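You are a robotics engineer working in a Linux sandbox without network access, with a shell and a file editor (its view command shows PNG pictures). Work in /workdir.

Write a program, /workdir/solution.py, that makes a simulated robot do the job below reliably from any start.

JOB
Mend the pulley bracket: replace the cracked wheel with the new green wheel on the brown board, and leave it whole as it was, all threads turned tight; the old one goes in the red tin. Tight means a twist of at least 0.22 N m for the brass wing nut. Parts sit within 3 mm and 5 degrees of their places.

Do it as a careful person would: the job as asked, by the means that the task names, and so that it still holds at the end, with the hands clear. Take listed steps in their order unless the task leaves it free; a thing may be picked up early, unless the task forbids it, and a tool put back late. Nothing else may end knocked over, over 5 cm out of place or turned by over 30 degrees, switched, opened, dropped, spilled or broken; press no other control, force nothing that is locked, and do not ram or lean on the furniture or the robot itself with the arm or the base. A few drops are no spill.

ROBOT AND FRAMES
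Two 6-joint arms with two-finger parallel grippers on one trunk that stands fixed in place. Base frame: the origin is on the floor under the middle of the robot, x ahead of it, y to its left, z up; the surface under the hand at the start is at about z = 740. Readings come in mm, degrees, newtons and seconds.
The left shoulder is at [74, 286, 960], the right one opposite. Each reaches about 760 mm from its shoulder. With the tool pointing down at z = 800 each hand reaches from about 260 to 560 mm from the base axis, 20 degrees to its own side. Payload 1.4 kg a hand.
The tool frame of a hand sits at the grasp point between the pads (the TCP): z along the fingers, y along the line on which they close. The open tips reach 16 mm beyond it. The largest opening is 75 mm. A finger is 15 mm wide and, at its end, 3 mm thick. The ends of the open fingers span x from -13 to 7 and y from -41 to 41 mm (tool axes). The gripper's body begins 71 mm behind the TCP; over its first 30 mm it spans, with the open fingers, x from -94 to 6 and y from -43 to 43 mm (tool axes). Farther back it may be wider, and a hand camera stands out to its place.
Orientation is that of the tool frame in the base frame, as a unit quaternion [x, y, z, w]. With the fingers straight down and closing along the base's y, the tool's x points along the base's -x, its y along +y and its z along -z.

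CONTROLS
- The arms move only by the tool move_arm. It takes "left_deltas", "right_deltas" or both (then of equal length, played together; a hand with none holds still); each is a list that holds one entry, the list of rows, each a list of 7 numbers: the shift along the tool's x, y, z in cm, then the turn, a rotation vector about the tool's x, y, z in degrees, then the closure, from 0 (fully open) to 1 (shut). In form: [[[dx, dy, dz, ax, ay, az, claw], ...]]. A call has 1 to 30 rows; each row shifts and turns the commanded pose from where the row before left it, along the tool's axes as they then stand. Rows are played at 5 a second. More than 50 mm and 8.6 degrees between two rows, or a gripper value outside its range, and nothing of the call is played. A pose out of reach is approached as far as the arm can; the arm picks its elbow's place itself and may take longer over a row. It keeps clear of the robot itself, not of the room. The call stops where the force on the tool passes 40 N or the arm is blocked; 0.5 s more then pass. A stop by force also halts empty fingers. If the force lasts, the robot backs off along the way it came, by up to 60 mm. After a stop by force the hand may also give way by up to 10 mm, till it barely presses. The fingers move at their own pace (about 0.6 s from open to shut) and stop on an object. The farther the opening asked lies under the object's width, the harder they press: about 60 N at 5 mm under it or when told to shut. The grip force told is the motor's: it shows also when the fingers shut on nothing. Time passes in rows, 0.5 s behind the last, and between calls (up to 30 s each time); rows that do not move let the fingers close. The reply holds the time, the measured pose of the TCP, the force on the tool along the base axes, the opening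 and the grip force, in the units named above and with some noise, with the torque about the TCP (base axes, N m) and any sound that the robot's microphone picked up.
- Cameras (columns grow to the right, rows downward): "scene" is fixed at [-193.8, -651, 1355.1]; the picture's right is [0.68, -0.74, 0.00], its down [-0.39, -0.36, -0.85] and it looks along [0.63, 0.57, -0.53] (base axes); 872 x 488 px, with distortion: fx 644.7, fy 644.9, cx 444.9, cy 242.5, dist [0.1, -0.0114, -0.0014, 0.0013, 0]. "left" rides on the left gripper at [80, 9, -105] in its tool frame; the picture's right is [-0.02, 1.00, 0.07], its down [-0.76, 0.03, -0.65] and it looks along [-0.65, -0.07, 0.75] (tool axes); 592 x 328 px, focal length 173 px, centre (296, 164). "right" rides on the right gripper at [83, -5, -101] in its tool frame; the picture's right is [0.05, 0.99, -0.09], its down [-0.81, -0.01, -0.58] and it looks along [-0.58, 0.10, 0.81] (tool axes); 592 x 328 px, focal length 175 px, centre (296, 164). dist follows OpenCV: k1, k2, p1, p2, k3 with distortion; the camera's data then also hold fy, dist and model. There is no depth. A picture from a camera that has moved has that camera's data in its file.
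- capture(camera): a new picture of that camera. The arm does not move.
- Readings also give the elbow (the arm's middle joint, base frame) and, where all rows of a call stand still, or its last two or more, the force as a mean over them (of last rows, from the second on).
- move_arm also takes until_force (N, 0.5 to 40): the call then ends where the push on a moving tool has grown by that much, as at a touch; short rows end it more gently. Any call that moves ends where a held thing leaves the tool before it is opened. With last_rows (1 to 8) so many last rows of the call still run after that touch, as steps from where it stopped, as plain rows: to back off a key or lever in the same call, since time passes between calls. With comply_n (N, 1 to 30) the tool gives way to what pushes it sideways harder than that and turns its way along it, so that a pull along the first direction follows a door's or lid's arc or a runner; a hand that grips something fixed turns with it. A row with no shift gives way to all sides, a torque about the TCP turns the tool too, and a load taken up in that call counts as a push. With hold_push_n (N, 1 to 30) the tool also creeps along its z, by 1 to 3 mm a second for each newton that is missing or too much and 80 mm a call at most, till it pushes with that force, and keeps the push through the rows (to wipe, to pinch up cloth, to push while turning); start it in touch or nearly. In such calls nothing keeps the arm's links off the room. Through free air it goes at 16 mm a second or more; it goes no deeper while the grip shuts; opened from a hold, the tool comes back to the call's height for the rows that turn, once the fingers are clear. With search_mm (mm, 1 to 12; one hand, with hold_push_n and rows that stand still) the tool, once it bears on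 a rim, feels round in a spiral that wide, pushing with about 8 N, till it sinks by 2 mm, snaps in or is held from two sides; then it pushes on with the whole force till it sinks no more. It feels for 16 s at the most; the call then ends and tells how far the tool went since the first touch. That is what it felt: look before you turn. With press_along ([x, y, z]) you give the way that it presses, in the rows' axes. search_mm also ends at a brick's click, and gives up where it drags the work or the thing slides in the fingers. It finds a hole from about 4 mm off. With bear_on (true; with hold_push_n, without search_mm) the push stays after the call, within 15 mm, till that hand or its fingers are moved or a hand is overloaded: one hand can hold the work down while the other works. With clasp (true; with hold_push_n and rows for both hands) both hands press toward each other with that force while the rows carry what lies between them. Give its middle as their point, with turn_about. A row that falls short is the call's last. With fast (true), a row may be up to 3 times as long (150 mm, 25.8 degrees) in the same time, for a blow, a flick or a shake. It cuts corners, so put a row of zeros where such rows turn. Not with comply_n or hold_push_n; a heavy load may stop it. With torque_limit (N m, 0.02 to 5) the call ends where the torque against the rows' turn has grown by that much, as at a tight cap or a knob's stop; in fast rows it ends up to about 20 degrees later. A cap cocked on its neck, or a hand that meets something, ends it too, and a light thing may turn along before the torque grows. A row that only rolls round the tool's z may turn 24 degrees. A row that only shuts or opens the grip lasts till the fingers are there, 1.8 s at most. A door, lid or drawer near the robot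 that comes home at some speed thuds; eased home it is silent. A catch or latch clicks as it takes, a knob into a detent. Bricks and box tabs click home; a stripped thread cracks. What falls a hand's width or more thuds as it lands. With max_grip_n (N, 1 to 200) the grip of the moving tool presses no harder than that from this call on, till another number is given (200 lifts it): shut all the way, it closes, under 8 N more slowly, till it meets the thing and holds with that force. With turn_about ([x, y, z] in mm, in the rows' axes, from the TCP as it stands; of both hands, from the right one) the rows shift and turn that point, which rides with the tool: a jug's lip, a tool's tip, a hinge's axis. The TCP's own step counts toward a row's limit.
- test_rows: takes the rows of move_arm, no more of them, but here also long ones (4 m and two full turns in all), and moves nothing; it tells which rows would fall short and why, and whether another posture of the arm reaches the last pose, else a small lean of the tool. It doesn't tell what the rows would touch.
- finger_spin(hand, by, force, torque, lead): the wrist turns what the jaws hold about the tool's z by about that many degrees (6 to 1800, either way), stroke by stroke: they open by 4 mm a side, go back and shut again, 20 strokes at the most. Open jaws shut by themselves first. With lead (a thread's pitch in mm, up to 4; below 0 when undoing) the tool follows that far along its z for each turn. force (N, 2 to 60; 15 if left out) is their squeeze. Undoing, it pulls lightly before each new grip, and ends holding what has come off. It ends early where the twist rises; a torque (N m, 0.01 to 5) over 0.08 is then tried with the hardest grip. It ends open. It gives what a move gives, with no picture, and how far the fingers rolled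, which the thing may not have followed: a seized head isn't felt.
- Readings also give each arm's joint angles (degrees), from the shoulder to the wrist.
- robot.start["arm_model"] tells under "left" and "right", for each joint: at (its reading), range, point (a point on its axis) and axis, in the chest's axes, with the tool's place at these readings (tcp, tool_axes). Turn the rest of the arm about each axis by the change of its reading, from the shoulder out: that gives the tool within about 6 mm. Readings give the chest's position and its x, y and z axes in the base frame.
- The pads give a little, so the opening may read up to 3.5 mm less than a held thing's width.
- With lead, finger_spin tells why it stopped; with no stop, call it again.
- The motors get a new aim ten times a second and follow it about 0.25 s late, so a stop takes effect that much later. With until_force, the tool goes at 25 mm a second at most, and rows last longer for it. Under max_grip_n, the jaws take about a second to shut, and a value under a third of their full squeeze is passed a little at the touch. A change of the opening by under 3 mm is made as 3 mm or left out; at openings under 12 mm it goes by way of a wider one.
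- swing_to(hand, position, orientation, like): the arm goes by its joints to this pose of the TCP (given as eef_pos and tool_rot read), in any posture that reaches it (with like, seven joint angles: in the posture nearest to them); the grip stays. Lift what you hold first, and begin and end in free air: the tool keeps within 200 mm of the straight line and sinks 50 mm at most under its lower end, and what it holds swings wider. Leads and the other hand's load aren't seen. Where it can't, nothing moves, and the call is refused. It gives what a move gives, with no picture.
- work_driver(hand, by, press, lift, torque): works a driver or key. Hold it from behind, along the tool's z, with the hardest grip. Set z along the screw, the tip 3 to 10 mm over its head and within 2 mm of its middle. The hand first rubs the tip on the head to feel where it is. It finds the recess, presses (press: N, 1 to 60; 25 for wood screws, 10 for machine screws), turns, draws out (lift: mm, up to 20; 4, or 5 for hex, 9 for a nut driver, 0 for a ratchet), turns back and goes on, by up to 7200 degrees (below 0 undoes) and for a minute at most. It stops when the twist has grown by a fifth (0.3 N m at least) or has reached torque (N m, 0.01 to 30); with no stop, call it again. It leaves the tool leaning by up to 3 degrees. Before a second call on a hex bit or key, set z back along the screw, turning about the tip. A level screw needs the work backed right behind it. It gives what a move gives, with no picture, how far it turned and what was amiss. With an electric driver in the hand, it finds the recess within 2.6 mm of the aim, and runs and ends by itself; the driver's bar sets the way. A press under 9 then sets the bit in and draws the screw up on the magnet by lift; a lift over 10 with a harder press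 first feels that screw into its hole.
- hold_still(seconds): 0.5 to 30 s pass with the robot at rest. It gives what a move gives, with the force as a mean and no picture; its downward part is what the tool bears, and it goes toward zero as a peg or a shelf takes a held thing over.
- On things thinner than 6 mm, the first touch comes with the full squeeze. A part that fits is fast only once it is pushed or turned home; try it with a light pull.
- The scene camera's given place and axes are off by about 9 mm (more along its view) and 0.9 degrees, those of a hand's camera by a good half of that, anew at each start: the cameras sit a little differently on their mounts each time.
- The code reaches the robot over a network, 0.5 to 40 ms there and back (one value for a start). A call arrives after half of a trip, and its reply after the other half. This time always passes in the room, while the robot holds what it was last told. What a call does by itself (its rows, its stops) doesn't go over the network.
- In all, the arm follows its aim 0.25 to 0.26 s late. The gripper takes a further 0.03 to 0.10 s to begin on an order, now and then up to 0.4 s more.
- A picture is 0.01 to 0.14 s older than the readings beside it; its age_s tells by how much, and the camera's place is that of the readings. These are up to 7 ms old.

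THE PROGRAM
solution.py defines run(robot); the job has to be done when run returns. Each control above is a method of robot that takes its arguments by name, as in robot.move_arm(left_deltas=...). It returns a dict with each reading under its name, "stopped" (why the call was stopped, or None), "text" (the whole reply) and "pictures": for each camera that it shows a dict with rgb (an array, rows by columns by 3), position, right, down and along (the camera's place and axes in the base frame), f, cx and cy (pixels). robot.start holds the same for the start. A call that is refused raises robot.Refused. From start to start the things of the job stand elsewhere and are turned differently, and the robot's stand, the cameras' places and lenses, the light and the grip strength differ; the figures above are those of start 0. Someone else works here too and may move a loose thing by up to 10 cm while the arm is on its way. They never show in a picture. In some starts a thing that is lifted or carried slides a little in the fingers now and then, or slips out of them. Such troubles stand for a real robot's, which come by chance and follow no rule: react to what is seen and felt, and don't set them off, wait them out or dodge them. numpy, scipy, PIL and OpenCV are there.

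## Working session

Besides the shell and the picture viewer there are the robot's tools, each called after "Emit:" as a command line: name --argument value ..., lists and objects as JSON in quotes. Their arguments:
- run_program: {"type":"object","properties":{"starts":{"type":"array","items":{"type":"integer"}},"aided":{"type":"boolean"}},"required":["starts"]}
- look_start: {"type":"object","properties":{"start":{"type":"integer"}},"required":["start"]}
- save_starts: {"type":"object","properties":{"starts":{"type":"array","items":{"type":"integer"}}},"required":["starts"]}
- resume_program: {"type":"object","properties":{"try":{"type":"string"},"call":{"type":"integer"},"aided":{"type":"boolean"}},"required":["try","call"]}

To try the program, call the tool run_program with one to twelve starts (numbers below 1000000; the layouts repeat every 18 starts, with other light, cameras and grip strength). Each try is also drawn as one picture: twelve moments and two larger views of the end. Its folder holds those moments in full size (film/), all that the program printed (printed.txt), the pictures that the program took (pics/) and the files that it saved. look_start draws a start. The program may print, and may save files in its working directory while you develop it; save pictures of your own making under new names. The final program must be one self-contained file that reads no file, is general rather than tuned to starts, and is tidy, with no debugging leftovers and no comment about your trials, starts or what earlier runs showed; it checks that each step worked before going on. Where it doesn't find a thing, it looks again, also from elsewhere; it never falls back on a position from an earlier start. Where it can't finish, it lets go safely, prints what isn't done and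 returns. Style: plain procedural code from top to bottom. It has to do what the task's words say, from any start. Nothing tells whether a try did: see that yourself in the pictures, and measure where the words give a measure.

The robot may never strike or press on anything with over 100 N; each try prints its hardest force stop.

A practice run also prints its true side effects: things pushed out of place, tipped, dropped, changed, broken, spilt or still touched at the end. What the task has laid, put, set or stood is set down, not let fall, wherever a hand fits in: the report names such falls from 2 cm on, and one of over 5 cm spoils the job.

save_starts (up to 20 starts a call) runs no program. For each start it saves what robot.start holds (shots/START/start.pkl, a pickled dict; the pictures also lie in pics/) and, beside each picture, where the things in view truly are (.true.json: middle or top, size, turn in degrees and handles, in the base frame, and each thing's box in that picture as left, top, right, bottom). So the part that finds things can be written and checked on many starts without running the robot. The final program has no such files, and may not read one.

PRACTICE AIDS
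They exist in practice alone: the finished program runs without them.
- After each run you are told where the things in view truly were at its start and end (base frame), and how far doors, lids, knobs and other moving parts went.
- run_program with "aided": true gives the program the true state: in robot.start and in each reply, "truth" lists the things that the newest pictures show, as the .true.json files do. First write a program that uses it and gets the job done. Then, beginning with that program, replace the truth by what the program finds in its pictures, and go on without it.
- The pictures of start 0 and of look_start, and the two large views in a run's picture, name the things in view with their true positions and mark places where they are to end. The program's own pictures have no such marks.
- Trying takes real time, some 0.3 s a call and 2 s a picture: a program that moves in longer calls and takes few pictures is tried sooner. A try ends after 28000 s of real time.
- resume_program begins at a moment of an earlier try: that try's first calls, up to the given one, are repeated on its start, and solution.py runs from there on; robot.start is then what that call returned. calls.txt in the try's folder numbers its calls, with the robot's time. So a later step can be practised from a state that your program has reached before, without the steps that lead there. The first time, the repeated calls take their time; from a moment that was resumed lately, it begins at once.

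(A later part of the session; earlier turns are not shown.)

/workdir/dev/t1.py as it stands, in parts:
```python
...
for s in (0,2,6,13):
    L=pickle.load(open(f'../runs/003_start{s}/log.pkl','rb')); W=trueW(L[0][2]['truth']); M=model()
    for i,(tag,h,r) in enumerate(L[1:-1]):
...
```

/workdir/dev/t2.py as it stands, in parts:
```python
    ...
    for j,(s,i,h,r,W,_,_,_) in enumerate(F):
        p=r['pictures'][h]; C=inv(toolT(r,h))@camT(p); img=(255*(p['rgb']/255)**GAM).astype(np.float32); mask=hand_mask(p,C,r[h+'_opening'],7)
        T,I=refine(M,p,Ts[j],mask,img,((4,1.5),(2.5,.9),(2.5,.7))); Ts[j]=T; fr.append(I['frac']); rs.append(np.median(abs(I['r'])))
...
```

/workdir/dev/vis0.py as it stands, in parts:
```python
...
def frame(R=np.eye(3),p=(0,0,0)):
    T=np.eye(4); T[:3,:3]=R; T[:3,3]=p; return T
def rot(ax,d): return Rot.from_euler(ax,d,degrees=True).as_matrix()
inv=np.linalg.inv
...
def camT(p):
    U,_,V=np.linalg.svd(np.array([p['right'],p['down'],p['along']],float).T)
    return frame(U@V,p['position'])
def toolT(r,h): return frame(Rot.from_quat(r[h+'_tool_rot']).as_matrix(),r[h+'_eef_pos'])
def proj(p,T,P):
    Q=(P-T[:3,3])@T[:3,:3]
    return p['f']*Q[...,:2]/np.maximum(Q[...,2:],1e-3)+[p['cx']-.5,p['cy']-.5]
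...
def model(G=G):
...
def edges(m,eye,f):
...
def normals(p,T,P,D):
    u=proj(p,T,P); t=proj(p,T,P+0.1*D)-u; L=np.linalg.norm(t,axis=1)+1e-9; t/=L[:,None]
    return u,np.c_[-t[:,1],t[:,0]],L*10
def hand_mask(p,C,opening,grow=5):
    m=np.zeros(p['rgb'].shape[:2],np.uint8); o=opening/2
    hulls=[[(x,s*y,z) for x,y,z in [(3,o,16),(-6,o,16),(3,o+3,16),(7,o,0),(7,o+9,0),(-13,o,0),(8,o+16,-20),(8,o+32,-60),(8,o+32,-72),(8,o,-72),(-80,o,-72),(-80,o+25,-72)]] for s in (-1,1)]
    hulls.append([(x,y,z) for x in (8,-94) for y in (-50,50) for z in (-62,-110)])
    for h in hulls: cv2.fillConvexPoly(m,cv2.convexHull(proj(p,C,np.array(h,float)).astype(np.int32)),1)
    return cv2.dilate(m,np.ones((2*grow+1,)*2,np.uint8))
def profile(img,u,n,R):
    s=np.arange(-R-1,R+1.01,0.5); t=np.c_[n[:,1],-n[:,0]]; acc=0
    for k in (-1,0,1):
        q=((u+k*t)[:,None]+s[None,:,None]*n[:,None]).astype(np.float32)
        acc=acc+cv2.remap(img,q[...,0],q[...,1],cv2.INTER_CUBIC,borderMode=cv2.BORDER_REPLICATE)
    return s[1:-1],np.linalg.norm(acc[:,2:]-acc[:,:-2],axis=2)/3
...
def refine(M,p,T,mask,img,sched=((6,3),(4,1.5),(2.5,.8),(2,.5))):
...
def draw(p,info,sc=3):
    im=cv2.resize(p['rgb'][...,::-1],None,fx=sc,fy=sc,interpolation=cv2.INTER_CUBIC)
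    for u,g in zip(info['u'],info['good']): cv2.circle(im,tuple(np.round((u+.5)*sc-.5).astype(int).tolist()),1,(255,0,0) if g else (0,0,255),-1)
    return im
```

View /workdir/tmp/v.png

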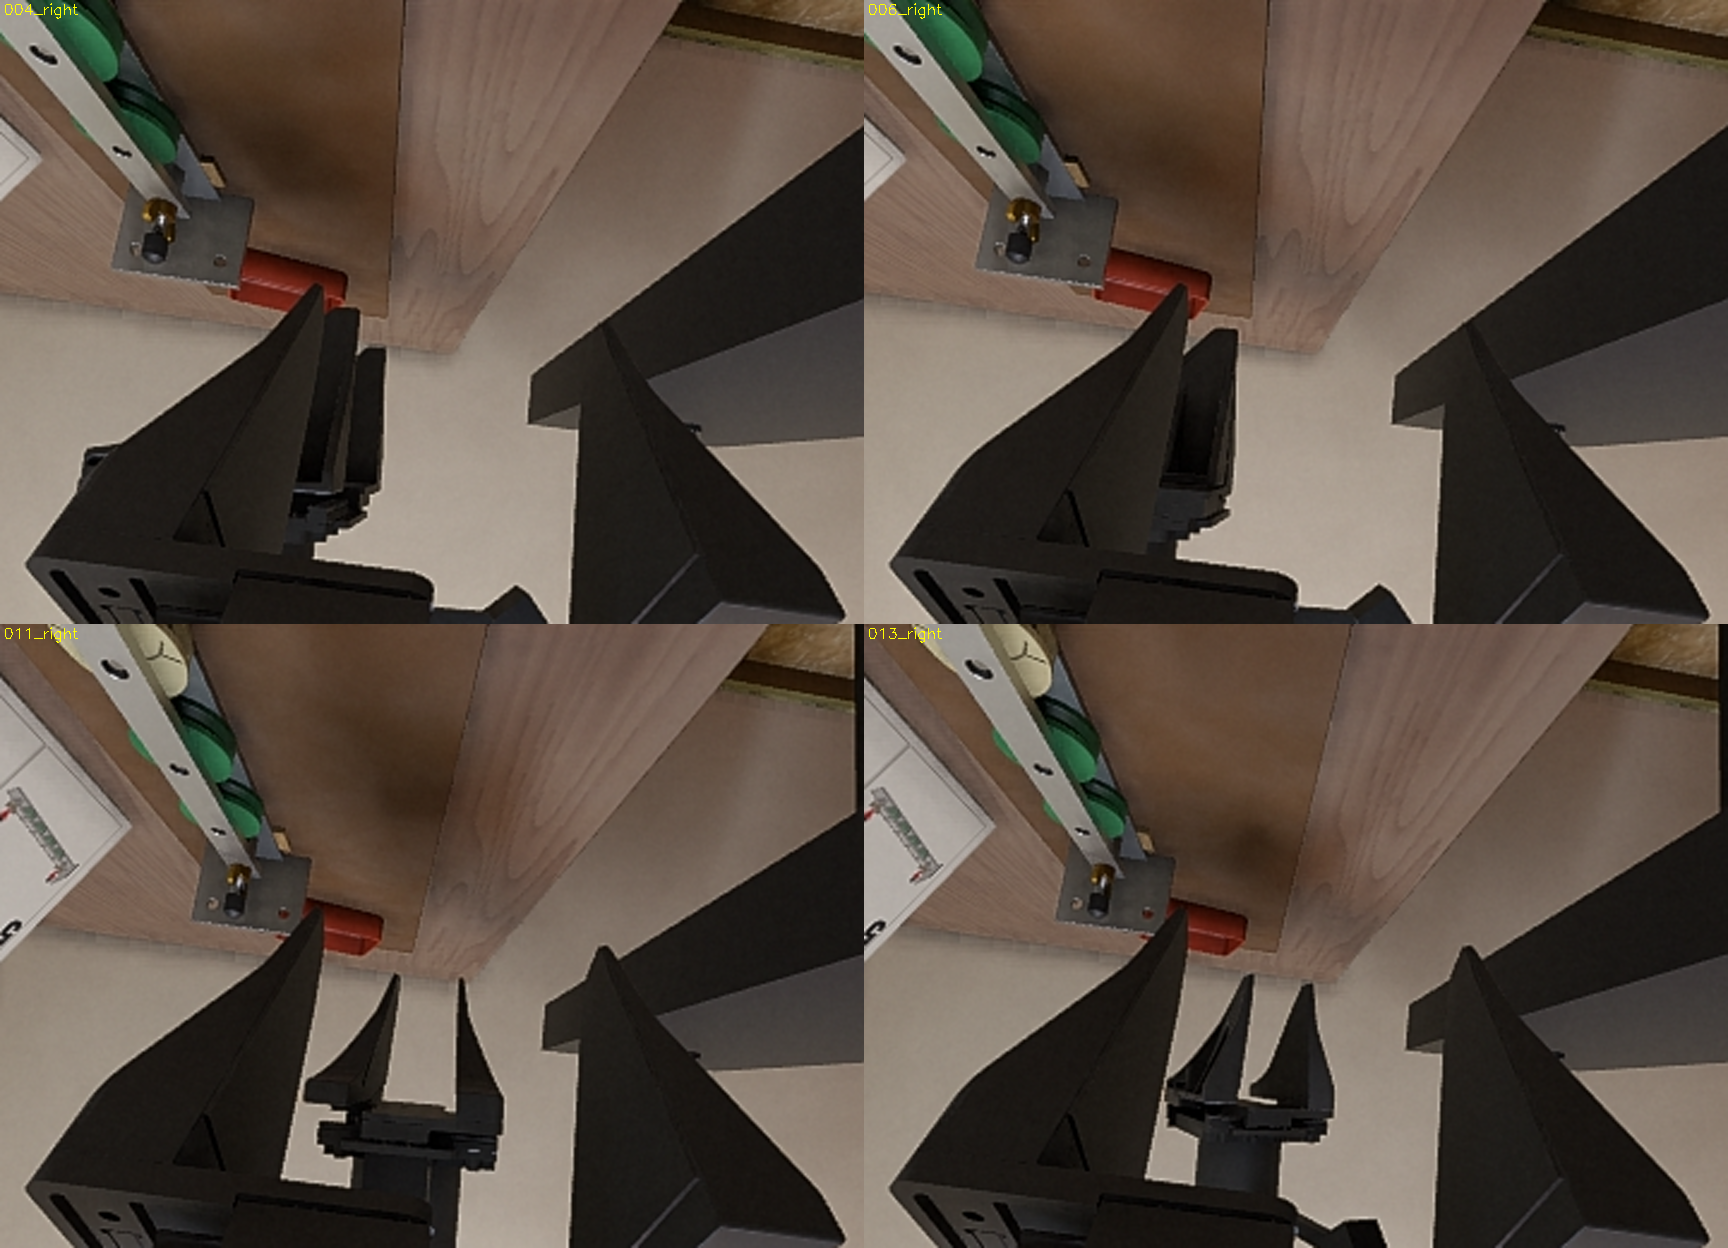

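```bash
cd /workdir/dev; cat > t3.py <<'E'
from vis0 import *
from scipy.optimize import least_squares
# silhouette polyline (x, t, z), from inner-far root over the tip to the outer root
V=np.array([(-35,0,-36),(-13,0,3),(-5,0,16),(6.5,0,16),(6.5,2.5,16),(6.5,5.5,2),(6.5,9,-12),(6.5,18,-28),(6.5,27,-42)],float)
D=[]
for s in range(18):
    d=pickle.load(open(f'../shots/{s}/start.pkl','rb'))
    for h in ('left','right'): D.append(((s,h),d['pictures'][h],inv(toolT(d,h))@camT(d['pictures'][h]),d[h+'_opening']))
for s in (0,2,6,13):
    for i,(tag,h,r) in enumerate(pickle.load(open(f'../runs/003_start{s}/log.pkl','rb'))[1:-1]):
        if h!='scene' and (r[h+'_opening']>25 and (r[h+'_opening']<70 or i%4==0)): D.append(((s,h),r['pictures'][h],None,r[h+'_opening']))
C0={k:C for k,_,C,_ in D if C is not None}; C={k:v.copy() for k,v in C0.items()}
NS=[14,5,4,2,6,6,8,8]
def pts(V,op):
    P,Dd=[],[]
    for s in (-1,1):
        Q=V.copy(); Q[:,1]=s*(op/2+V[:,1])
        for a,b,n in zip(Q[:-1],Q[1:],NS):
            t=(np.arange(n)+.5)/n; P.append(a+t[:,None]*(b-a)); Dd.append(np.tile(s*(b-a)/np.linalg.norm(b-a),(n,1)))
    return np.vstack(P),np.vstack(Dd)
def meas(p,u,n,R):
    g=((p['rgb']/255.)**2.2).mean(2).astype('f4'); s=np.arange(-R-1,R+1.01,.5); q=(u[:,None]+s[None,:,None]*n[:,None]).astype('f4')
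    a=cv2.remap(cv2.GaussianBlur(g,(0,0),.5),q[...,0],q[...,1],cv2.INTER_CUBIC); d=a[:,:-2]-a[:,2:]
    dark=np.minimum.accumulate(a[:,::-1],1)[:,::-1]
    c=d[:,1:-1]; sc=np.where((c>=d[:,:-2])&(c>d[:,2:]),c/(np.maximum(np.c_[a[:,5:],a[:,-1:]],0)+.02),0); k=sc.argmax(1); i=np.arange(len(k))
    off=s[2:-2]+0.25*(d[:,:-2]-d[:,2:])/np.minimum(d[:,:-2]-2*c+d[:,2:],-1e-9)
    return off[i,k],sc[i,k]>0.5
for it,(R,sig) in enumerate([(12,6),(10,4),(8,3),(5,2),(4,1.5),(3,1),(3,.7),(2,.5),(2,.5),(2,.4),(2,.4),(2,.4)]):
    keys=list(C); N=V.size+6*len(keys); H=np.zeros((N,N)); b=np.zeros(N); rr=[]
    for k,p,_,op in D:
        P,Dd=pts(V,op); T=C[k]; u,n,L=normals(p,T,P,Dd); r,ok=meas(p,u,-n,R); r=-r
        r2,ok2=meas(p,u,n,R)
        if ok2.sum()>ok.sum(): r,ok=r2,ok2
        w=ok/(1+(r/sig)**2)**2/max(sig,.5)**2; rr.append(np.median(abs(r[ok])))
        Q=(P-T[:3,3])@T[:3,:3]; g=p['f']/Q[:,2:]*np.c_[n,-(n*Q[:,:2]).sum(1)/Q[:,2]]
        J=np.zeros((len(P),N)); j=V.size+6*keys.index(k); J[:,j:j+6]=-np.c_[g,np.cross(Q,g)]
        for m in range(V.size):
            V2=V.copy(); V2.flat[m]+=1e-3; J[:,m]=((proj(p,T,pts(V2,op)[0])-u)*n).sum(1)/1e-3
        H+=J.T@(J*w[:,None]); b+=J.T@(w*r)
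    for i,k in enumerate(keys):
        E=inv(C[k])@C0[k]; e=np.r_[E[:3,3],Rot.from_matrix(E[:3,:3]).as_rotvec()]; w=1/np.r_[[3.]*3,[np.radians(.33)]*3]**2; j=V.size+6*i
        H[j:j+6,j:j+6]+=np.diag(w); b[j:j+6]+=w*e
    pri=np.full(V.shape,1.0 if it>1 else 100); pri[:4,1]=1e6; pri[2:5,2]=1e6
    H[:V.size,:V.size]+=np.diag(pri.ravel())
    x=np.linalg.solve(H,b); V+=x[:V.size].reshape(V.shape)
    for i,k in enumerate(keys): j=V.size+6*i; C[k]=C[k]@frame(Rot.from_rotvec(x[j+3:j+6]).as_matrix(),x[j:j+3])
print(np.sort(rr)[[0,len(rr)//2,-5,-3,-2,-1]]); print(V.round(2).tolist())
E=np.array([np.r_[C[k][:3,3]-C0[k][:3,3],(inv(C0[k])@C[k])[:3,3],Rot.from_matrix(C0[k][:3,:3].T@C[k][:3,:3]).as_rotvec(degrees=True)] for k in keys]); print(E.mean(0),E.std(0),abs(E).max(0))
pickle.dump((V,C),open('../tmp/fing.pkl','wb'))
ims=[]
for k,p,_,op in [D[i] for i in (0,7,27,37,38,np.argmax(rr))]:
    u=proj(p,C[k],pts(V,op)[0]); im=draw(p,dict(u=u,good=u[:,0]<0),4); ims.append(im[110*4:240*4,185*4:405*4])
cv2.imwrite('../tmp/v.png',np.vstack([np.hstack(ims[i:i+2]) for i in (0,2,4)]))
E
python3 t3.py
```

```text
[0.07 0.1  0.17 0.19 0.26 0.35]
[[-39.13, 0.0, -33.57], [-16.42, 0.0, 1.76], [-3.77, 0.0, 16.0], [6.66, 0.0, 16.0], [7.51, 2.53, 16.0], [7.34, 5.16, 2.1], [7.54, 7.41, -11.33], [7.47, 15.31, -30.17], [7.5, 21.74, -45.57]]
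[ 0.04  1.13  2.98  1.18 -1.83  2.31  0.05  0.   -0.04] [4.24 2.63 5.7  2.69 3.29 6.28 0.19 0.2  0.28] [ 7.92  6.97 15.18  7.97  9.08 15.36  0.43  0.45  0.76]
```

View /workdir/tmp/v.png

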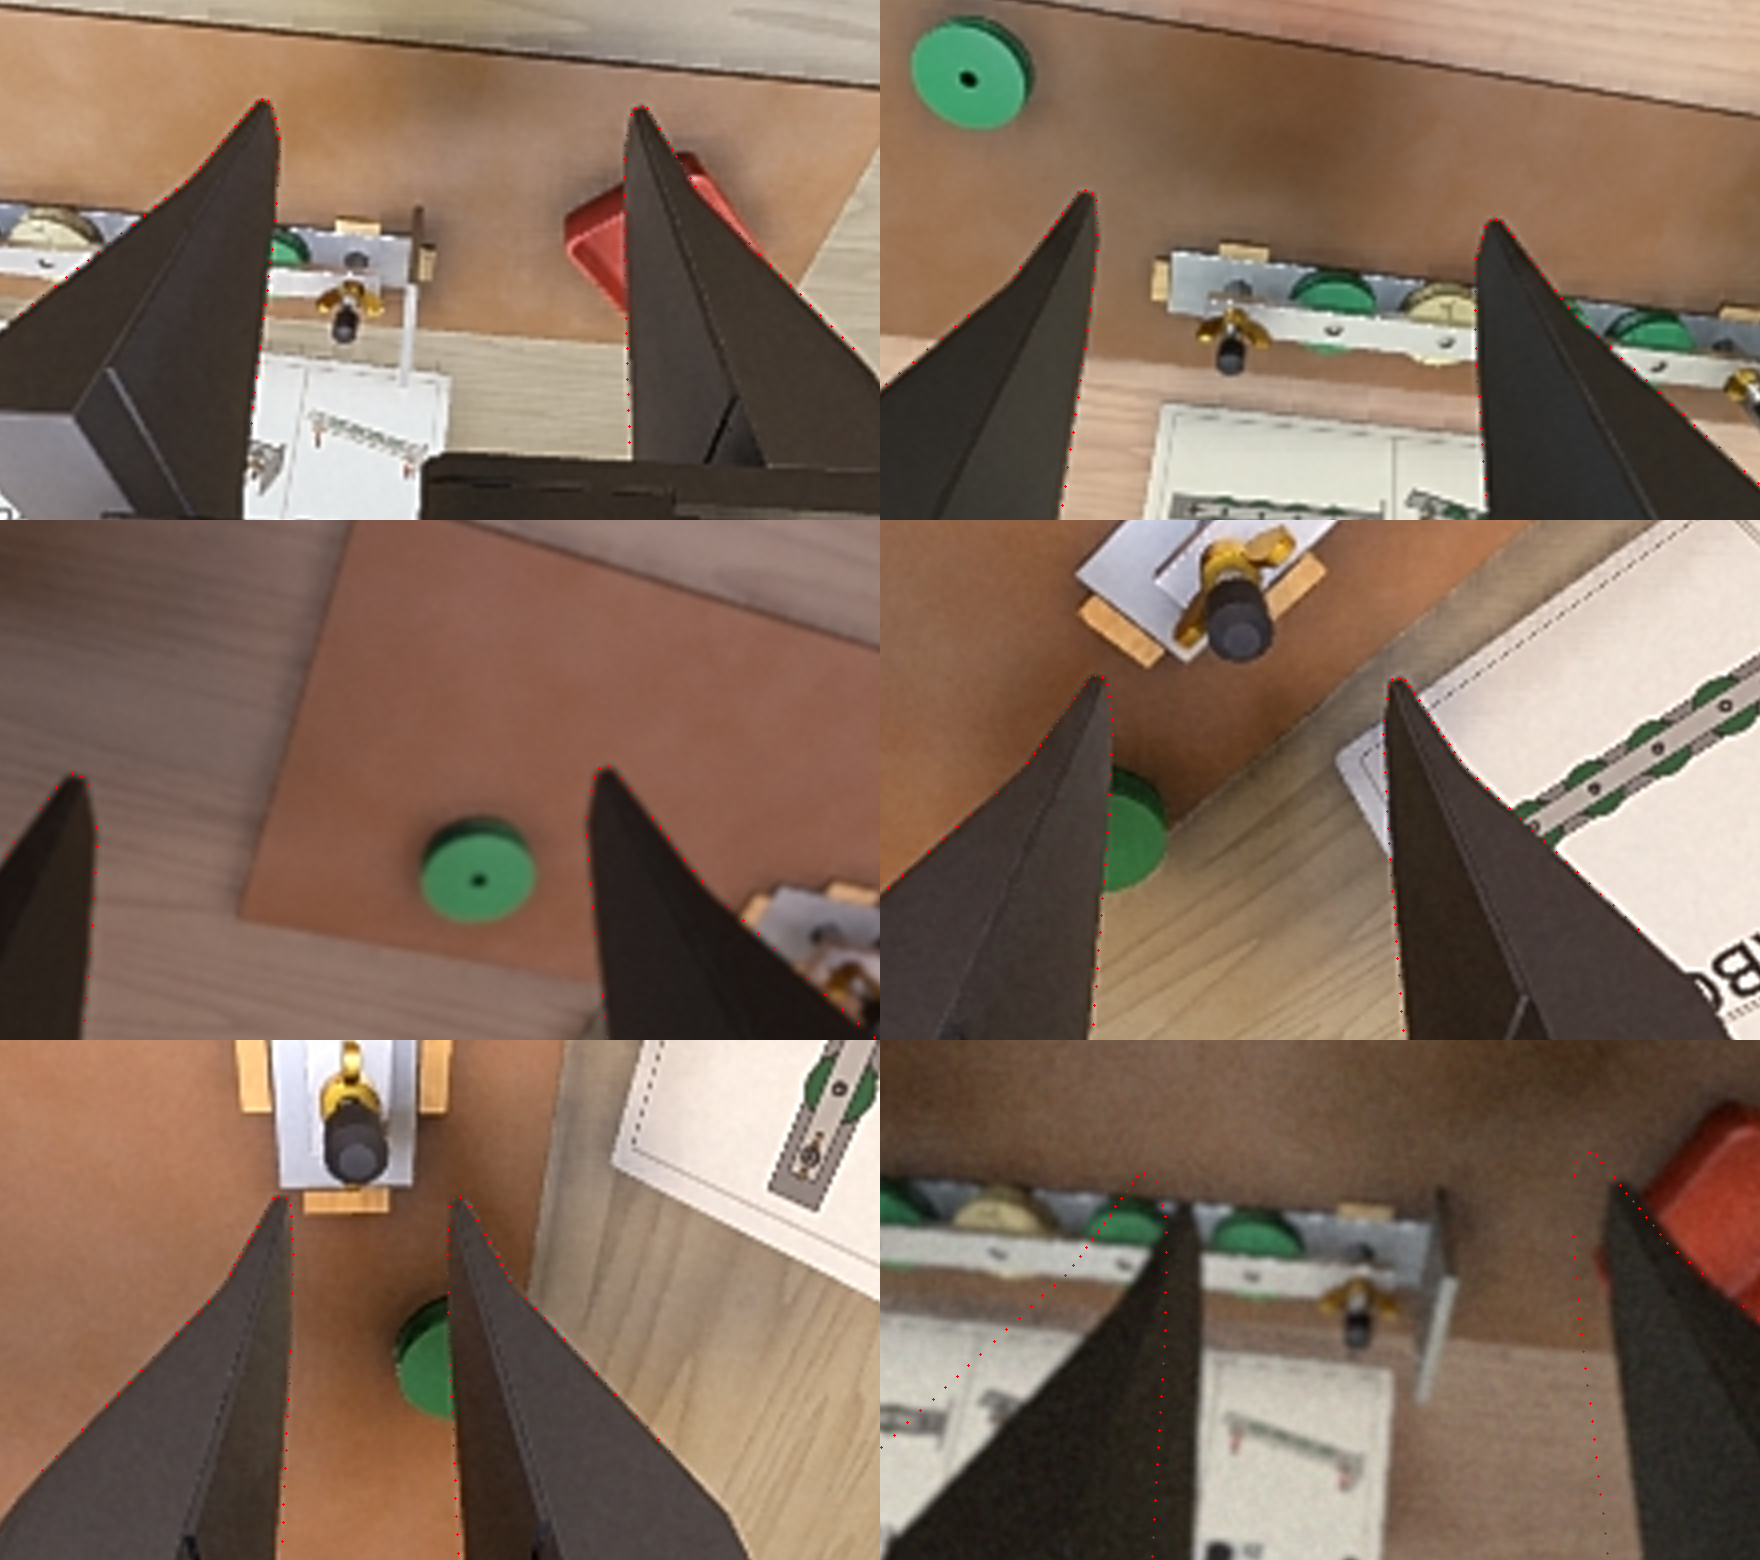

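```bash
cd /workdir/dev; sed -i "s/^G=dict(.*/G=dict(pw=21.65,pl=194.5,pz=5.4,bw=11,bl=172,bz=31.35,wr=25.85,wz=21.8,hr=4.85,cg=0.6,cw=8.8,cl=13.8,cy=155,cz=5.7,wy=189.1,wy2=195,ww=44.9,wh=69.7,capr=7.4,b0=-149.9,b1=69.6,bL=449.5,ce=0.65)/" vis0.py
cat > t4.py <<'E'
from vis0 import *
from scipy.optimize import least_squares
V,CC=pickle.load(open('../tmp/fing.pkl','rb'))
JI=[0,1,3,4,5,6]
def fk(m,q):
    T=np.eye(4)
    for j,a in zip(JI,q):
        ax=np.array(m['axis'][j]); R=Rot.from_rotvec(ax/np.linalg.norm(ax)*np.radians(a-m['at'][j])).as_matrix(); p=np.array(m['point'][j]); T=T@frame(R,p-R@p)
    U,_,Vt=np.linalg.svd(np.array(m['tool_axes']).T)
    return frame(p=[0,0,960])@T@frame(U@Vt,m['tcp'])
def diff(A,B): return np.r_[A[:3,3]-B[:3,3],Rot.from_matrix(A[:3,:3]@B[:3,:3].T).as_rotvec(degrees=True)]
F=pickle.load(open('../tmp/fits.pkl','rb')); M=model()
for s in (0,2,6,13):
    st=pickle.load(open(f'../runs/003_start{s}/log.pkl','rb'))[0][2]
    for h in ('right','left'):
        m=st['arm_model'][h]; O=[]; C=CC[(s,h)]
        for f in F:
            if f[0]==s and f[2]==h:
                r=f[3]; O.append([r,np.array(r[h+'_joint angles'])[JI],toolT(r,h),f[4]@f[5]@inv(C),f[6]]); W=f[4]
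        e0=np.array([diff(fk(m,o[1]),o[2]) for o in O])
        def pred(x,o):
            q=o[1]; g=np.array([0,np.sin(np.radians(q[1]))-.6,np.cos(np.radians(q[1]+q[2]-104))-1,0,0,0])
            return frame(p=x[6:9])@fk(m,q+x[:6]+g*np.r_[0,x[9:11],0,0,0])@inv(fk(m,q))@o[2]@frame(rot('xyz',x[11:14]))
        def res(x): return np.r_[np.concatenate([diff(o[3],pred(x,o))*[1,1,1,4,4,4] for o in O]),x[:6]/3,x[6:9]/1,x[9:11]/1,x[11:14]/.3]
        for rep in range(2):
            x=least_squares(res,np.zeros(14),loss='soft_l1').x
            for o in O:
                p=o[0]['pictures'][h]; img=(255*(p['rgb']/255)**1.6).astype('f4')
                T,I=refine(M,p,inv(W)@pred(x,o)@C,hand_mask(p,C,o[0][h+'_opening'],3),img); o[3]=W@T@inv(C); o[4]=I['frac']
        x=least_squares(res,np.zeros(14),loss='soft_l1').x
        R=np.array([diff(o[3],pred(x,o)) for o in O]); raw=np.array([diff(o[3],o[2]) for o in O])
        print(s,h,'fk err',abs(e0).max(0)[:3],'raw mean',raw.mean(0),'sd',raw.std(0),'\n   x',x,'\n   res sd',R.std(0),'minfrac %.2f'%min(o[4] for o in O))
        if (s,h) in ((2,'right'),(6,'left')):
            for a,o,rr in zip([O[0]]+O,O,R): print('      dq',np.sign(o[1]-a[1]).astype(int),rr.round(1))
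E
python3 t4.py
```

```text
0 right fk err [0.55 0.51 0.52] raw mean [ 0.12 -0.6   2.32  3.67 -3.83 -0.16] sd [1.68 3.53 2.43 0.75 0.95 0.34] 
   x [ -1.04  -0.53   0.17  -3.55  -3.73  -0.59 -14.5   -3.86   0.54   0.73   0.12  -0.07  -0.04  -0.07] 
   res sd [0.75 0.67 0.39 0.11 0.14 0.14] minfrac 0.89
0 left fk err [0.56 0.42 0.56] raw mean [-1.8  11.18 -4.93  2.32  3.    1.16] sd [4.55 1.46 2.58 0.24 0.39 0.19] 
   x [-0.53  1.87 -2.81  4.47  0.4   1.63  3.89  0.67  0.1   0.72 -6.66  0.08 -0.06  0.98] 
   res sd [2.63 1.96 1.12 0.13 0.24 0.19] minfrac 0.92
2 right fk err [0.45 0.49 0.51] raw mean [ 0.71 -1.41  0.5   1.17  0.08 -4.23] sd [2.26 1.42 1.22 0.38 0.31 0.19] 
   x [-0.33 -0.04  0.03 -0.25 -1.08  3.93  0.16 -4.1   0.72  0.46  0.24  0.01 -0.09  0.02] 
   res sd [0.81 0.83 0.58 0.08 0.1  0.11] minfrac 0.87
      dq [0 0 0 0 0 0] [ 0.1  0.4  0.  -0.  -0.   0.1]
      dq [-1  1 -1  1  1 -1] [ 0.9  0.3  0.6 -0.1  0.  -0. ]
      dq [-1 -1  1 -1 -1  1] [-0.3  0.4 -0.4 -0.   0.   0.2]
      dq [-1 -1  1 -1 -1  1] [-1.3 -1.2 -0.  -0.   0.1  0.1]
      dq [ 1  1 -1  1  1 -1] [ 0.7 -1.6 -0.2 -0.1  0.  -0.1]
      dq [ 1 -1  1 -1  1 -1] [ 0.7 -0.2  0.6  0.  -0.2 -0.2]
      dq [ 1 -1  1 -1 -1 -1] [-1.1  0.6 -0.6 -0.   0.1 -0.1]
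      dq [-1  1 -1  1 -1  1] [ 0.1  1.1 -0.2 -0.   0.1  0.2]
      dq [ 1  1 -1  1  0  1] [-0.   0.4 -0.1 -0.1 -0.   0.1]
      dq [ 1 -1  1 -1  1 -1] [-0.9  0.2 -0.6 -0.   0.  -0.1]
      dq [ 1 -1  1 -1 -1  1] [-0.9  0.3 -0.7 -0.1  0.1 -0. ]
      dq [-1 -1  1 -1  0  1] [ 0.3 -0.5  0.5  0.1 -0.1 -0. ]
      dq [-1 -1 -1  1 -1 -1] [ 1.  -1.7  0.4  0.  -0.1 -0.1]
      dq [ 1 -1  1 -1  1  1] [-0.7 -1.1  0.5  0.2  0.2  0. ]
      dq [-1  1 -1  1 -1 -1] [ 1.5 -0.4  1.5  0.1 -0.2 -0. ]
2 left fk err [0.6  0.49 0.66] raw mean [ 0.25 -0.02 -0.07 -0.37 -0.25  2.27] sd [1.1  1.16 0.91 0.36 0.29 0.22] 
   x [-0.22 -0.15  0.21 -0.24 -0.2   2.06 -0.15  0.19  0.18  0.55  0.31  0.09 -0.18 -0.02] 
   res sd [0.67 0.87 0.4  0.31 0.15 0.18] minfrac 0.88
6 right fk err [0.69 0.29 0.51] raw mean [-1.55  3.33  0.22  1.68 -1.22 -0.38] sd [1.49 2.07 2.17 0.23 0.48 0.2 ] 
   x [-0.25 -0.13  0.01 -1.83 -0.85  0.29 -7.49 -1.29  0.5   0.99 -0.1   0.02 -0.17 -0.11] 
   res sd [0.74 1.1  0.75 0.18 0.22 0.16] minfrac 0.83
6 left fk err [0.41 0.48 0.42] raw mean [ 0.59 -1.73  1.61 -1.45 -4.19 -1.62] sd [0.97 4.26 2.22 0.96 0.55 0.18] 
   x [ -0.36  -0.42   0.13  -3.95  -1.46  -1.87 -15.49  -0.23   0.63   0.67  -0.15   0.06  -0.01   0.06] 
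   res sd [0.53 0.59 0.67 0.11 0.21 0.13] minfrac 0.82
      dq [0 0 0 0 0 0] [ 0.5 -0.5 -0.3  0.1  0.   0.1]
      dq [-1  1 -1 -1  1 -1] [ 0.4  0.4  0.4  0.1 -0.  -0.1]
      dq [-1 -1  1 -1  0  1] [-0.3  0.2 -0.   0.  -0.2 -0.2]
      dq [-1 -1  1 -1  0  1] [-1.2  0.3  0.   0.  -0.  -0.2]
      dq [ 1  1 -1  1 -1 -1] [0.3 1.2 0.4 0.  0.  0.2]
      dq [ 1 -1  1 -1  1 -1] [-0.   0.3 -0.1 -0.1 -0.1  0.1]
      dq [ 1 -1  1 -1  0 -1] [-0.7 -0.6 -0.3 -0.1 -0.1  0.2]
      dq [-1  1 -1  1  0  1] [ 0.4 -0.6  0.1  0.1  0.  -0.1]
      dq [ 1  1 -1  1 -1  1] [-0.1  0.3 -0.4  0.1 -0.1 -0.1]
      dq [ 1 -1  1 -1 -1 -1] [-0.3  0.2 -0.8  0.2  0.   0.2]
      dq [ 1 -1  1 -1 -1  1] [-0.3 -0.6 -1.1  0.2  0.  -0. ]
      dq [-1 -1  1 -1  1  1] [ 0.3  0.6  1.6 -0.1  0.4  0.1]
      dq [ 1  1 -1  1  1  1] [ 0.6 -1.   0.1 -0.2 -0.2 -0. ]
      dq [-1 -1  1 -1 -1 -1] [-1.1 -0.8  1.3  0.1  0.4 -0.1]
      dq [-1  1 -1  1 -1 -1] [-0.1  0.2  0.4 -0.2 -0.5 -0.1]
13 right fk err [0.31 0.76 0.5 ] raw mean [ 0.73 -1.15  0.79 -1.57 -0.01  3.47] sd [1.8  1.33 1.4  0.12 0.41 0.14] 
   x [ 0.58  0.09 -0.09  0.36  1.29 -2.78  3.12  0.2   1.61  0.57 -0.47  0.23 -0.14 -0.12] 
   res sd [1.02 1.13 0.98 0.15 0.31 0.12] minfrac 0.77
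13 left fk err [0.45 0.7  0.43] raw mean [-0.65 -6.08  1.19 -0.22 -3.   -0.79] sd [0.91 1.93 2.42 0.8  0.18 0.14] 
   x [ 0.67 -1.05  1.34 -3.12  1.17 -0.23 -7.28 -0.77  0.15  0.84  0.3   0.12 -0.05 -0.05] 
   res sd [0.53 1.69 2.08 0.37 0.13 0.17] minfrac 0.57
```

```bash
cd /workdir; mkdir -p dev/src; cat > dev/src/a_head.py <<'E'
"""Replace the cracked wheel of the pulley bracket.

The work is planned in the board frame: its origin lies on the board under the
middle of the bracket, x points away from the robot, y along the bracket to its
wall plate, z up. Lengths are in mm, angles in degrees, poses are 4x4 matrices.
A hand's pose is that of its pinch point, just behind the fingertips.
"""
import cv2
import numpy as np
from scipy.optimize import least_squares
from scipy.spatial import ConvexHull, cKDTree
from scipy.spatial.transform import Rotation

HANDS = ("left", "right")
SIDE = {"left": 1, "right": -1}
OTHER = {"left": "right", "right": "left"}

# The arm: places of its first joints, link lengths and joint ranges.
ARM_BASE = np.array([60.0, 300.0, 960.0])
SHOULDER, UPPER_ARM, FOREARM, WRIST, FOREARM_BEND = 20.0, 264.0, 252.2, 73.8, 13.77
WRIST_TO_TCP = np.array([44.0, 0.0, 166.5])
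JOINT_LOW = np.array([-145.0, -88.0, 16.0, -88.0, -88.0, -118.0])
JOINT_HIGH = np.array([145.0, 118.0, 175.0, 88.0, 88.0, 118.0])
JOINT_STIFFNESS = np.array([80.0, 80.0, 80.0, 10.0, 10.0, 10.0])
PINCH = np.array([1.0, 0.0, 11.0])
FULL_OPENING = 75.0
# Outline of a finger as its camera sees it: tool x, thickness, tool z.
FINGER = np.array([[-39.1, 0, -33.6], [-16.4, 0, 1.8], [-3.8, 0, 16], [6.7, 0, 16],
                   [7.5, 2.5, 16], [7.3, 5.2, 2.1], [7.5, 7.4, -11.3], [7.5, 15.3, -30.2],
                   [7.5, 21.7, -45.6]])

# The bracket.
AXLES = (-99.0, -33.0, 33.0, 99.0)
STUD_Y, STUD_TOP, AXLE_TOP = 155.0, 68.0, 30.0
WHEEL_SEAT, BAR_SEAT, NUT_SEAT, CAP_SEAT = 6.0, 23.5, 31.5, 55.5

state = {}
arms = {}
parts = {}


class Failed(Exception):
    """A step of the job could not be done."""


# ---------------------------------------------------------------- geometry

def frame(rotation=np.eye(3), place=(0, 0, 0)):
    pose = np.eye(4)
    pose[:3, :3], pose[:3, 3] = rotation, place
    return pose


def shift(x=0.0, y=0.0, z=0.0):
    return frame(place=(x, y, z))


def turn(axes, degrees):
    return Rotation.from_euler(axes, degrees, degrees=True).as_matrix()


def upright(x, y, z, yaw=0.0):
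    return frame(turn("z", yaw), (x, y, z))


def inverse(pose):
    return frame(pose[:3, :3].T, -pose[:3, :3].T @ pose[:3, 3])


def apply(pose, points):
    return np.asarray(points, float) @ pose[:3, :3].T + pose[:3, 3]


def turn_vector(rotation):
    return Rotation.from_matrix(rotation).as_rotvec(degrees=True)


def turn_by(vector):
    return Rotation.from_rotvec(vector, degrees=True).as_matrix()


def difference(pose, other):
    """Shift and turn, in the outer frame, that lead from other to pose."""
    return np.r_[pose[:3, 3] - other[:3, 3], turn_vector(pose[:3, :3] @ other[:3, :3].T)]


def displaced(pose, change):
    return frame(turn_by(change[3:]) @ pose[:3, :3], pose[:3, 3] + change[:3])


def heading(vector):
    return np.degrees(np.arctan2(vector[1], vector[0]))


def wrap(angle, period=360.0):
    return (angle + period / 2) % period - period / 2


def tilt(pose):
    return np.degrees(np.arccos(np.clip(pose[2, 2], -1, 1)))


def length(vector):
    return float(np.linalg.norm(vector))


def hand_pose(place, yaw, lean):
    """Fingers down and closing level, their tips leaning towards the heading yaw."""
    return frame(turn("ZY", [yaw, 180 - lean]), place)


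E
cat > dev/src/b_arm.py <<'E'
# ---------------------------------------------------------------- arm model

def forward(hand, joints):
    """Pose of the pinch point in the base frame."""
    pitch = np.cumsum(joints[1:4])
    angles = np.radians(pitch - [0, FOREARM_BEND, 0])
    links = np.array([UPPER_ARM, FOREARM, WRIST])
    out, bearing = SHOULDER + links @ np.sin(angles), np.radians(joints[0])
    wrist = ARM_BASE * [1, SIDE[hand], 1] + [out * np.cos(bearing), out * np.sin(bearing),
                                             links @ np.cos(angles)]
    rotation = turn("ZYX", [joints[0], pitch[2], joints[4]]) @ turn("z", joints[5])
    return frame(rotation, wrist + rotation @ (WRIST_TO_TCP + PINCH))


def joints_for(hand, pose):
    """Joint angles for a pose in the base frame; out of reach, the elbow comes out straight."""
    rotation = pose[:3, :3]
    wrist = pose[:3, 3] - rotation @ (WRIST_TO_TCP + PINCH) - ARM_BASE * [1, SIDE[hand], 1]
    bearing = heading(wrist)
    pitch, side, roll = Rotation.from_matrix(turn("z", -bearing) @ rotation).as_euler("YXZ", True)
    pitch %= 360
    out = np.hypot(*wrist[:2]) - SHOULDER - WRIST * np.sin(np.radians(pitch))
    up = wrist[2] - WRIST * np.cos(np.radians(pitch))
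    cosine = (out ** 2 + up ** 2 - UPPER_ARM ** 2 - FOREARM ** 2) / (2 * UPPER_ARM * FOREARM)
    bend = np.arccos(np.clip(cosine, -1, 1))
    shoulder = heading([up, out]) - heading([UPPER_ARM + FOREARM * np.cos(bend),
                                             FOREARM * np.sin(bend)])
    elbow = np.degrees(bend) + FOREARM_BEND
    return np.array([bearing, shoulder, elbow, pitch - shoulder - elbow, side, roll])


def joint_errors(errors, joints):
    """What the true joint angles have over their readings: offsets and sag."""
    sag = errors[9] * (np.sin(np.radians(joints[1])) - 0.6)
    return np.r_[0, errors[4] + sag, errors[5:9]]


def to_board(hand, joints, errors):
    return inverse(upright(*errors[:4])) @ forward(hand, joints + joint_errors(errors, joints))


def motor_joints(hand, pose):
    """The joint readings at which the hand truly has this pose in the board frame."""
    arm = arms[hand]
    joints = joints_for(hand, upright(*arm["errors"][:4]) @ displaced(pose, -arm["rest"]))
    return joints - joint_errors(arm["errors"], joints)


def where(hand):
    """True pose of the hand in the board frame."""
    arm = arms[hand]
    return displaced(to_board(hand, joints_for(hand, arm["read"]), arm["errors"]), arm["rest"])


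def margin(hand, pose):
    """Degrees that the joint nearest to its end has left at this pose."""
    joints = motor_joints(hand, pose)
    return min(np.min(joints - JOINT_LOW), np.min(JOINT_HIGH - joints))


def bearing_to(hand, place):
    base = apply(inverse(upright(*arms[hand]["errors"][:4])), ARM_BASE * [1, SIDE[hand], 1])
    return heading(np.asarray(place)[:2] - base[:2])


def learn_pose(hand, seen):
    """Refit the board's place and the arm's joint errors to all poses seen so far."""
    arm = arms[hand]
    joints = joints_for(hand, arm["read"])
    if all(np.abs(joints - old).max() > 4 for old, _ in arm["sightings"]):
        arm["sightings"].append((joints, seen))

        def misfit(errors):
            gaps = [difference(pose, to_board(hand, old, errors)) * [1, 1, 1, 4, 4, 4]
                    for old, pose in arm["sightings"][-30:]]
            prior = (errors[4:] - [0, 0, 0, 0, 0, 0.7]) / [0.4, 0.4, 4, 4, 4, 0.4]
            return np.concatenate(gaps + [prior])

        arm["errors"] = least_squares(misfit, arm["errors"], loss="soft_l1", max_nfev=25).x
    arm["rest"] = difference(seen, to_board(hand, joints, arm["errors"]))


# ---------------------------------------------------------------- motion

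def take_readings(reply):
    for hand in HANDS:
        tcp = frame(Rotation.from_quat(reply[hand + "_tool_rot"]).as_matrix(),
                    reply[hand + "_eef_pos"])
        arms[hand].update(read=tcp @ shift(*PINCH), opening=reply[hand + "_opening"],
                          force=np.array(reply[hand + "_wrist_force"]),
                          torque=np.array(reply[hand + "_ft_torque"]))


def play(hand, aims, opening=None, **options):
    """Send the motors through poses in the base frame. False if the robot cut the move short."""
    arm = arms[hand]
    if opening is not None:
        arm["claw"] = float(np.clip(1 - opening / FULL_OPENING, 0, 1))
    for first in range(0, len(aims), 30):
        rows = []
        for aim in aims[first:first + 30]:
            step = shift(*PINCH) @ inverse(arm["aim"]) @ aim @ shift(*-PINCH)
            rows.append(np.r_[step[:3, 3] / 10, turn_vector(step[:3, :3]), arm["claw"]].tolist())
            arm["aim"] = aim
        reply = state["robot"].move_arm(**{hand + "_deltas": [rows]}, **options)
        take_readings(reply)
        if reply["stopped"] or "out of reach" in reply["text"]:
            arm["aim"] = arm["read"]
            return False
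    return True


def line(start, end, speed=150.0, spin=38.0):
    """Poses, one a row, from start to end, easing in and out."""
    change = difference(end, start)
    cruise = 5 * max(length(change[:3]) / speed, length(change[3:]) / spin)
    weights = np.r_[0.5, np.ones(int(np.ceil(max(cruise - 1.3, 0)))), 0.6, 0.2]
    return [displaced(start, change * part) for part in np.cumsum(weights) / weights.sum()]


def aim_for(hand, pose):
    return forward(hand, motor_joints(hand, pose))


def move(hand, *poses, opening=None, speed=150.0, **options):
    """Go through poses in the board frame along straight lines."""
    aims = [arms[hand]["aim"]]
    for pose in poses:
        aims += line(aims[-1], aim_for(hand, pose), speed)
    return play(hand, aims[1:], opening, **options)


def settle(hand, pose, within=0.4, tries=4):
    """In free air, take out what the soft joints leave between the hand and its pose."""
    arm = arms[hand]
    for _ in range(tries):
        gap = difference(pose, where(hand))
        if length(gap[:3]) < within and length(gap[3:]) < 0.6:
            break
        arm["aim"] = displaced(arm["aim"], 0.8 * difference(arm["read"], arm["aim"]))
        move(hand, pose, speed=40)


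def set_fingers(hand, opening, squeeze=200.0):
    play(hand, [arms[hand]["aim"]] * (5 if opening == 0 else 2), opening, max_grip_n=squeeze)
    return arms[hand]["opening"]


def loaded_aim(hand, pose, force, twist=0.0):
    """The aim at which the soft joints press with force (N) and twist (N m) at this pose."""
    joints = motor_joints(hand, pose)
    here = forward(hand, joints)
    load = np.r_[turn("z", arms[hand]["errors"][3]) @ force / 1000, 0, 0, np.radians(twist)]
    work = np.array([difference(forward(hand, joints + step), here) @ load
                     for step in 0.01 * np.eye(6)])
    torques = work / np.radians(0.01)
    return forward(hand, joints + np.degrees(torques / JOINT_STIFFNESS))


E
cat > dev/src/c_shapes.py <<'E'
# ---------------------------------------------------------------- shapes

def solid(corners, outline=True):
    """A convex body: its faces' planes, and its edges in short pieces with their two faces."""
    hull = ConvexHull(np.array(corners, float))
    ends, faces = [], []
    for index, neighbours in enumerate(hull.neighbors):
        for other in neighbours[neighbours > index]:
            pair = hull.equations[[index, other]]
            if outline and pair[0, :3] @ pair[1, :3] < 0.9999:
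                a, b = hull.points[np.intersect1d(hull.simplices[index], hull.simplices[other])]
                stops = np.linspace(a, b, int(length(b - a) / 20) + 2)
                ends += zip(stops[:-1], stops[1:])
                faces += [pair] * (len(stops) - 1)
    return {"corners": hull.points[hull.vertices],
            "planes": np.unique(hull.equations.round(5), axis=0),
            "ends": np.reshape(ends, (-1, 2, 3)), "faces": np.reshape(faces, (-1, 2, 4))}


def block(xs, ys, zs):
    return solid([(x, y, z) for x in xs for y in ys for z in zs])


def turned(profile, y=0.0, outline=True):
    """A round body about an upright axis, from pairs of radius and height."""
    angles = np.linspace(0, 2 * np.pi, 36 if profile[0][0] > 10 else 20, endpoint=False)
    return solid([(r * np.cos(a), y + r * np.sin(a), z) for r, z in profile for a in angles],
                 outline)


def hole(radius, z, y=0.0):
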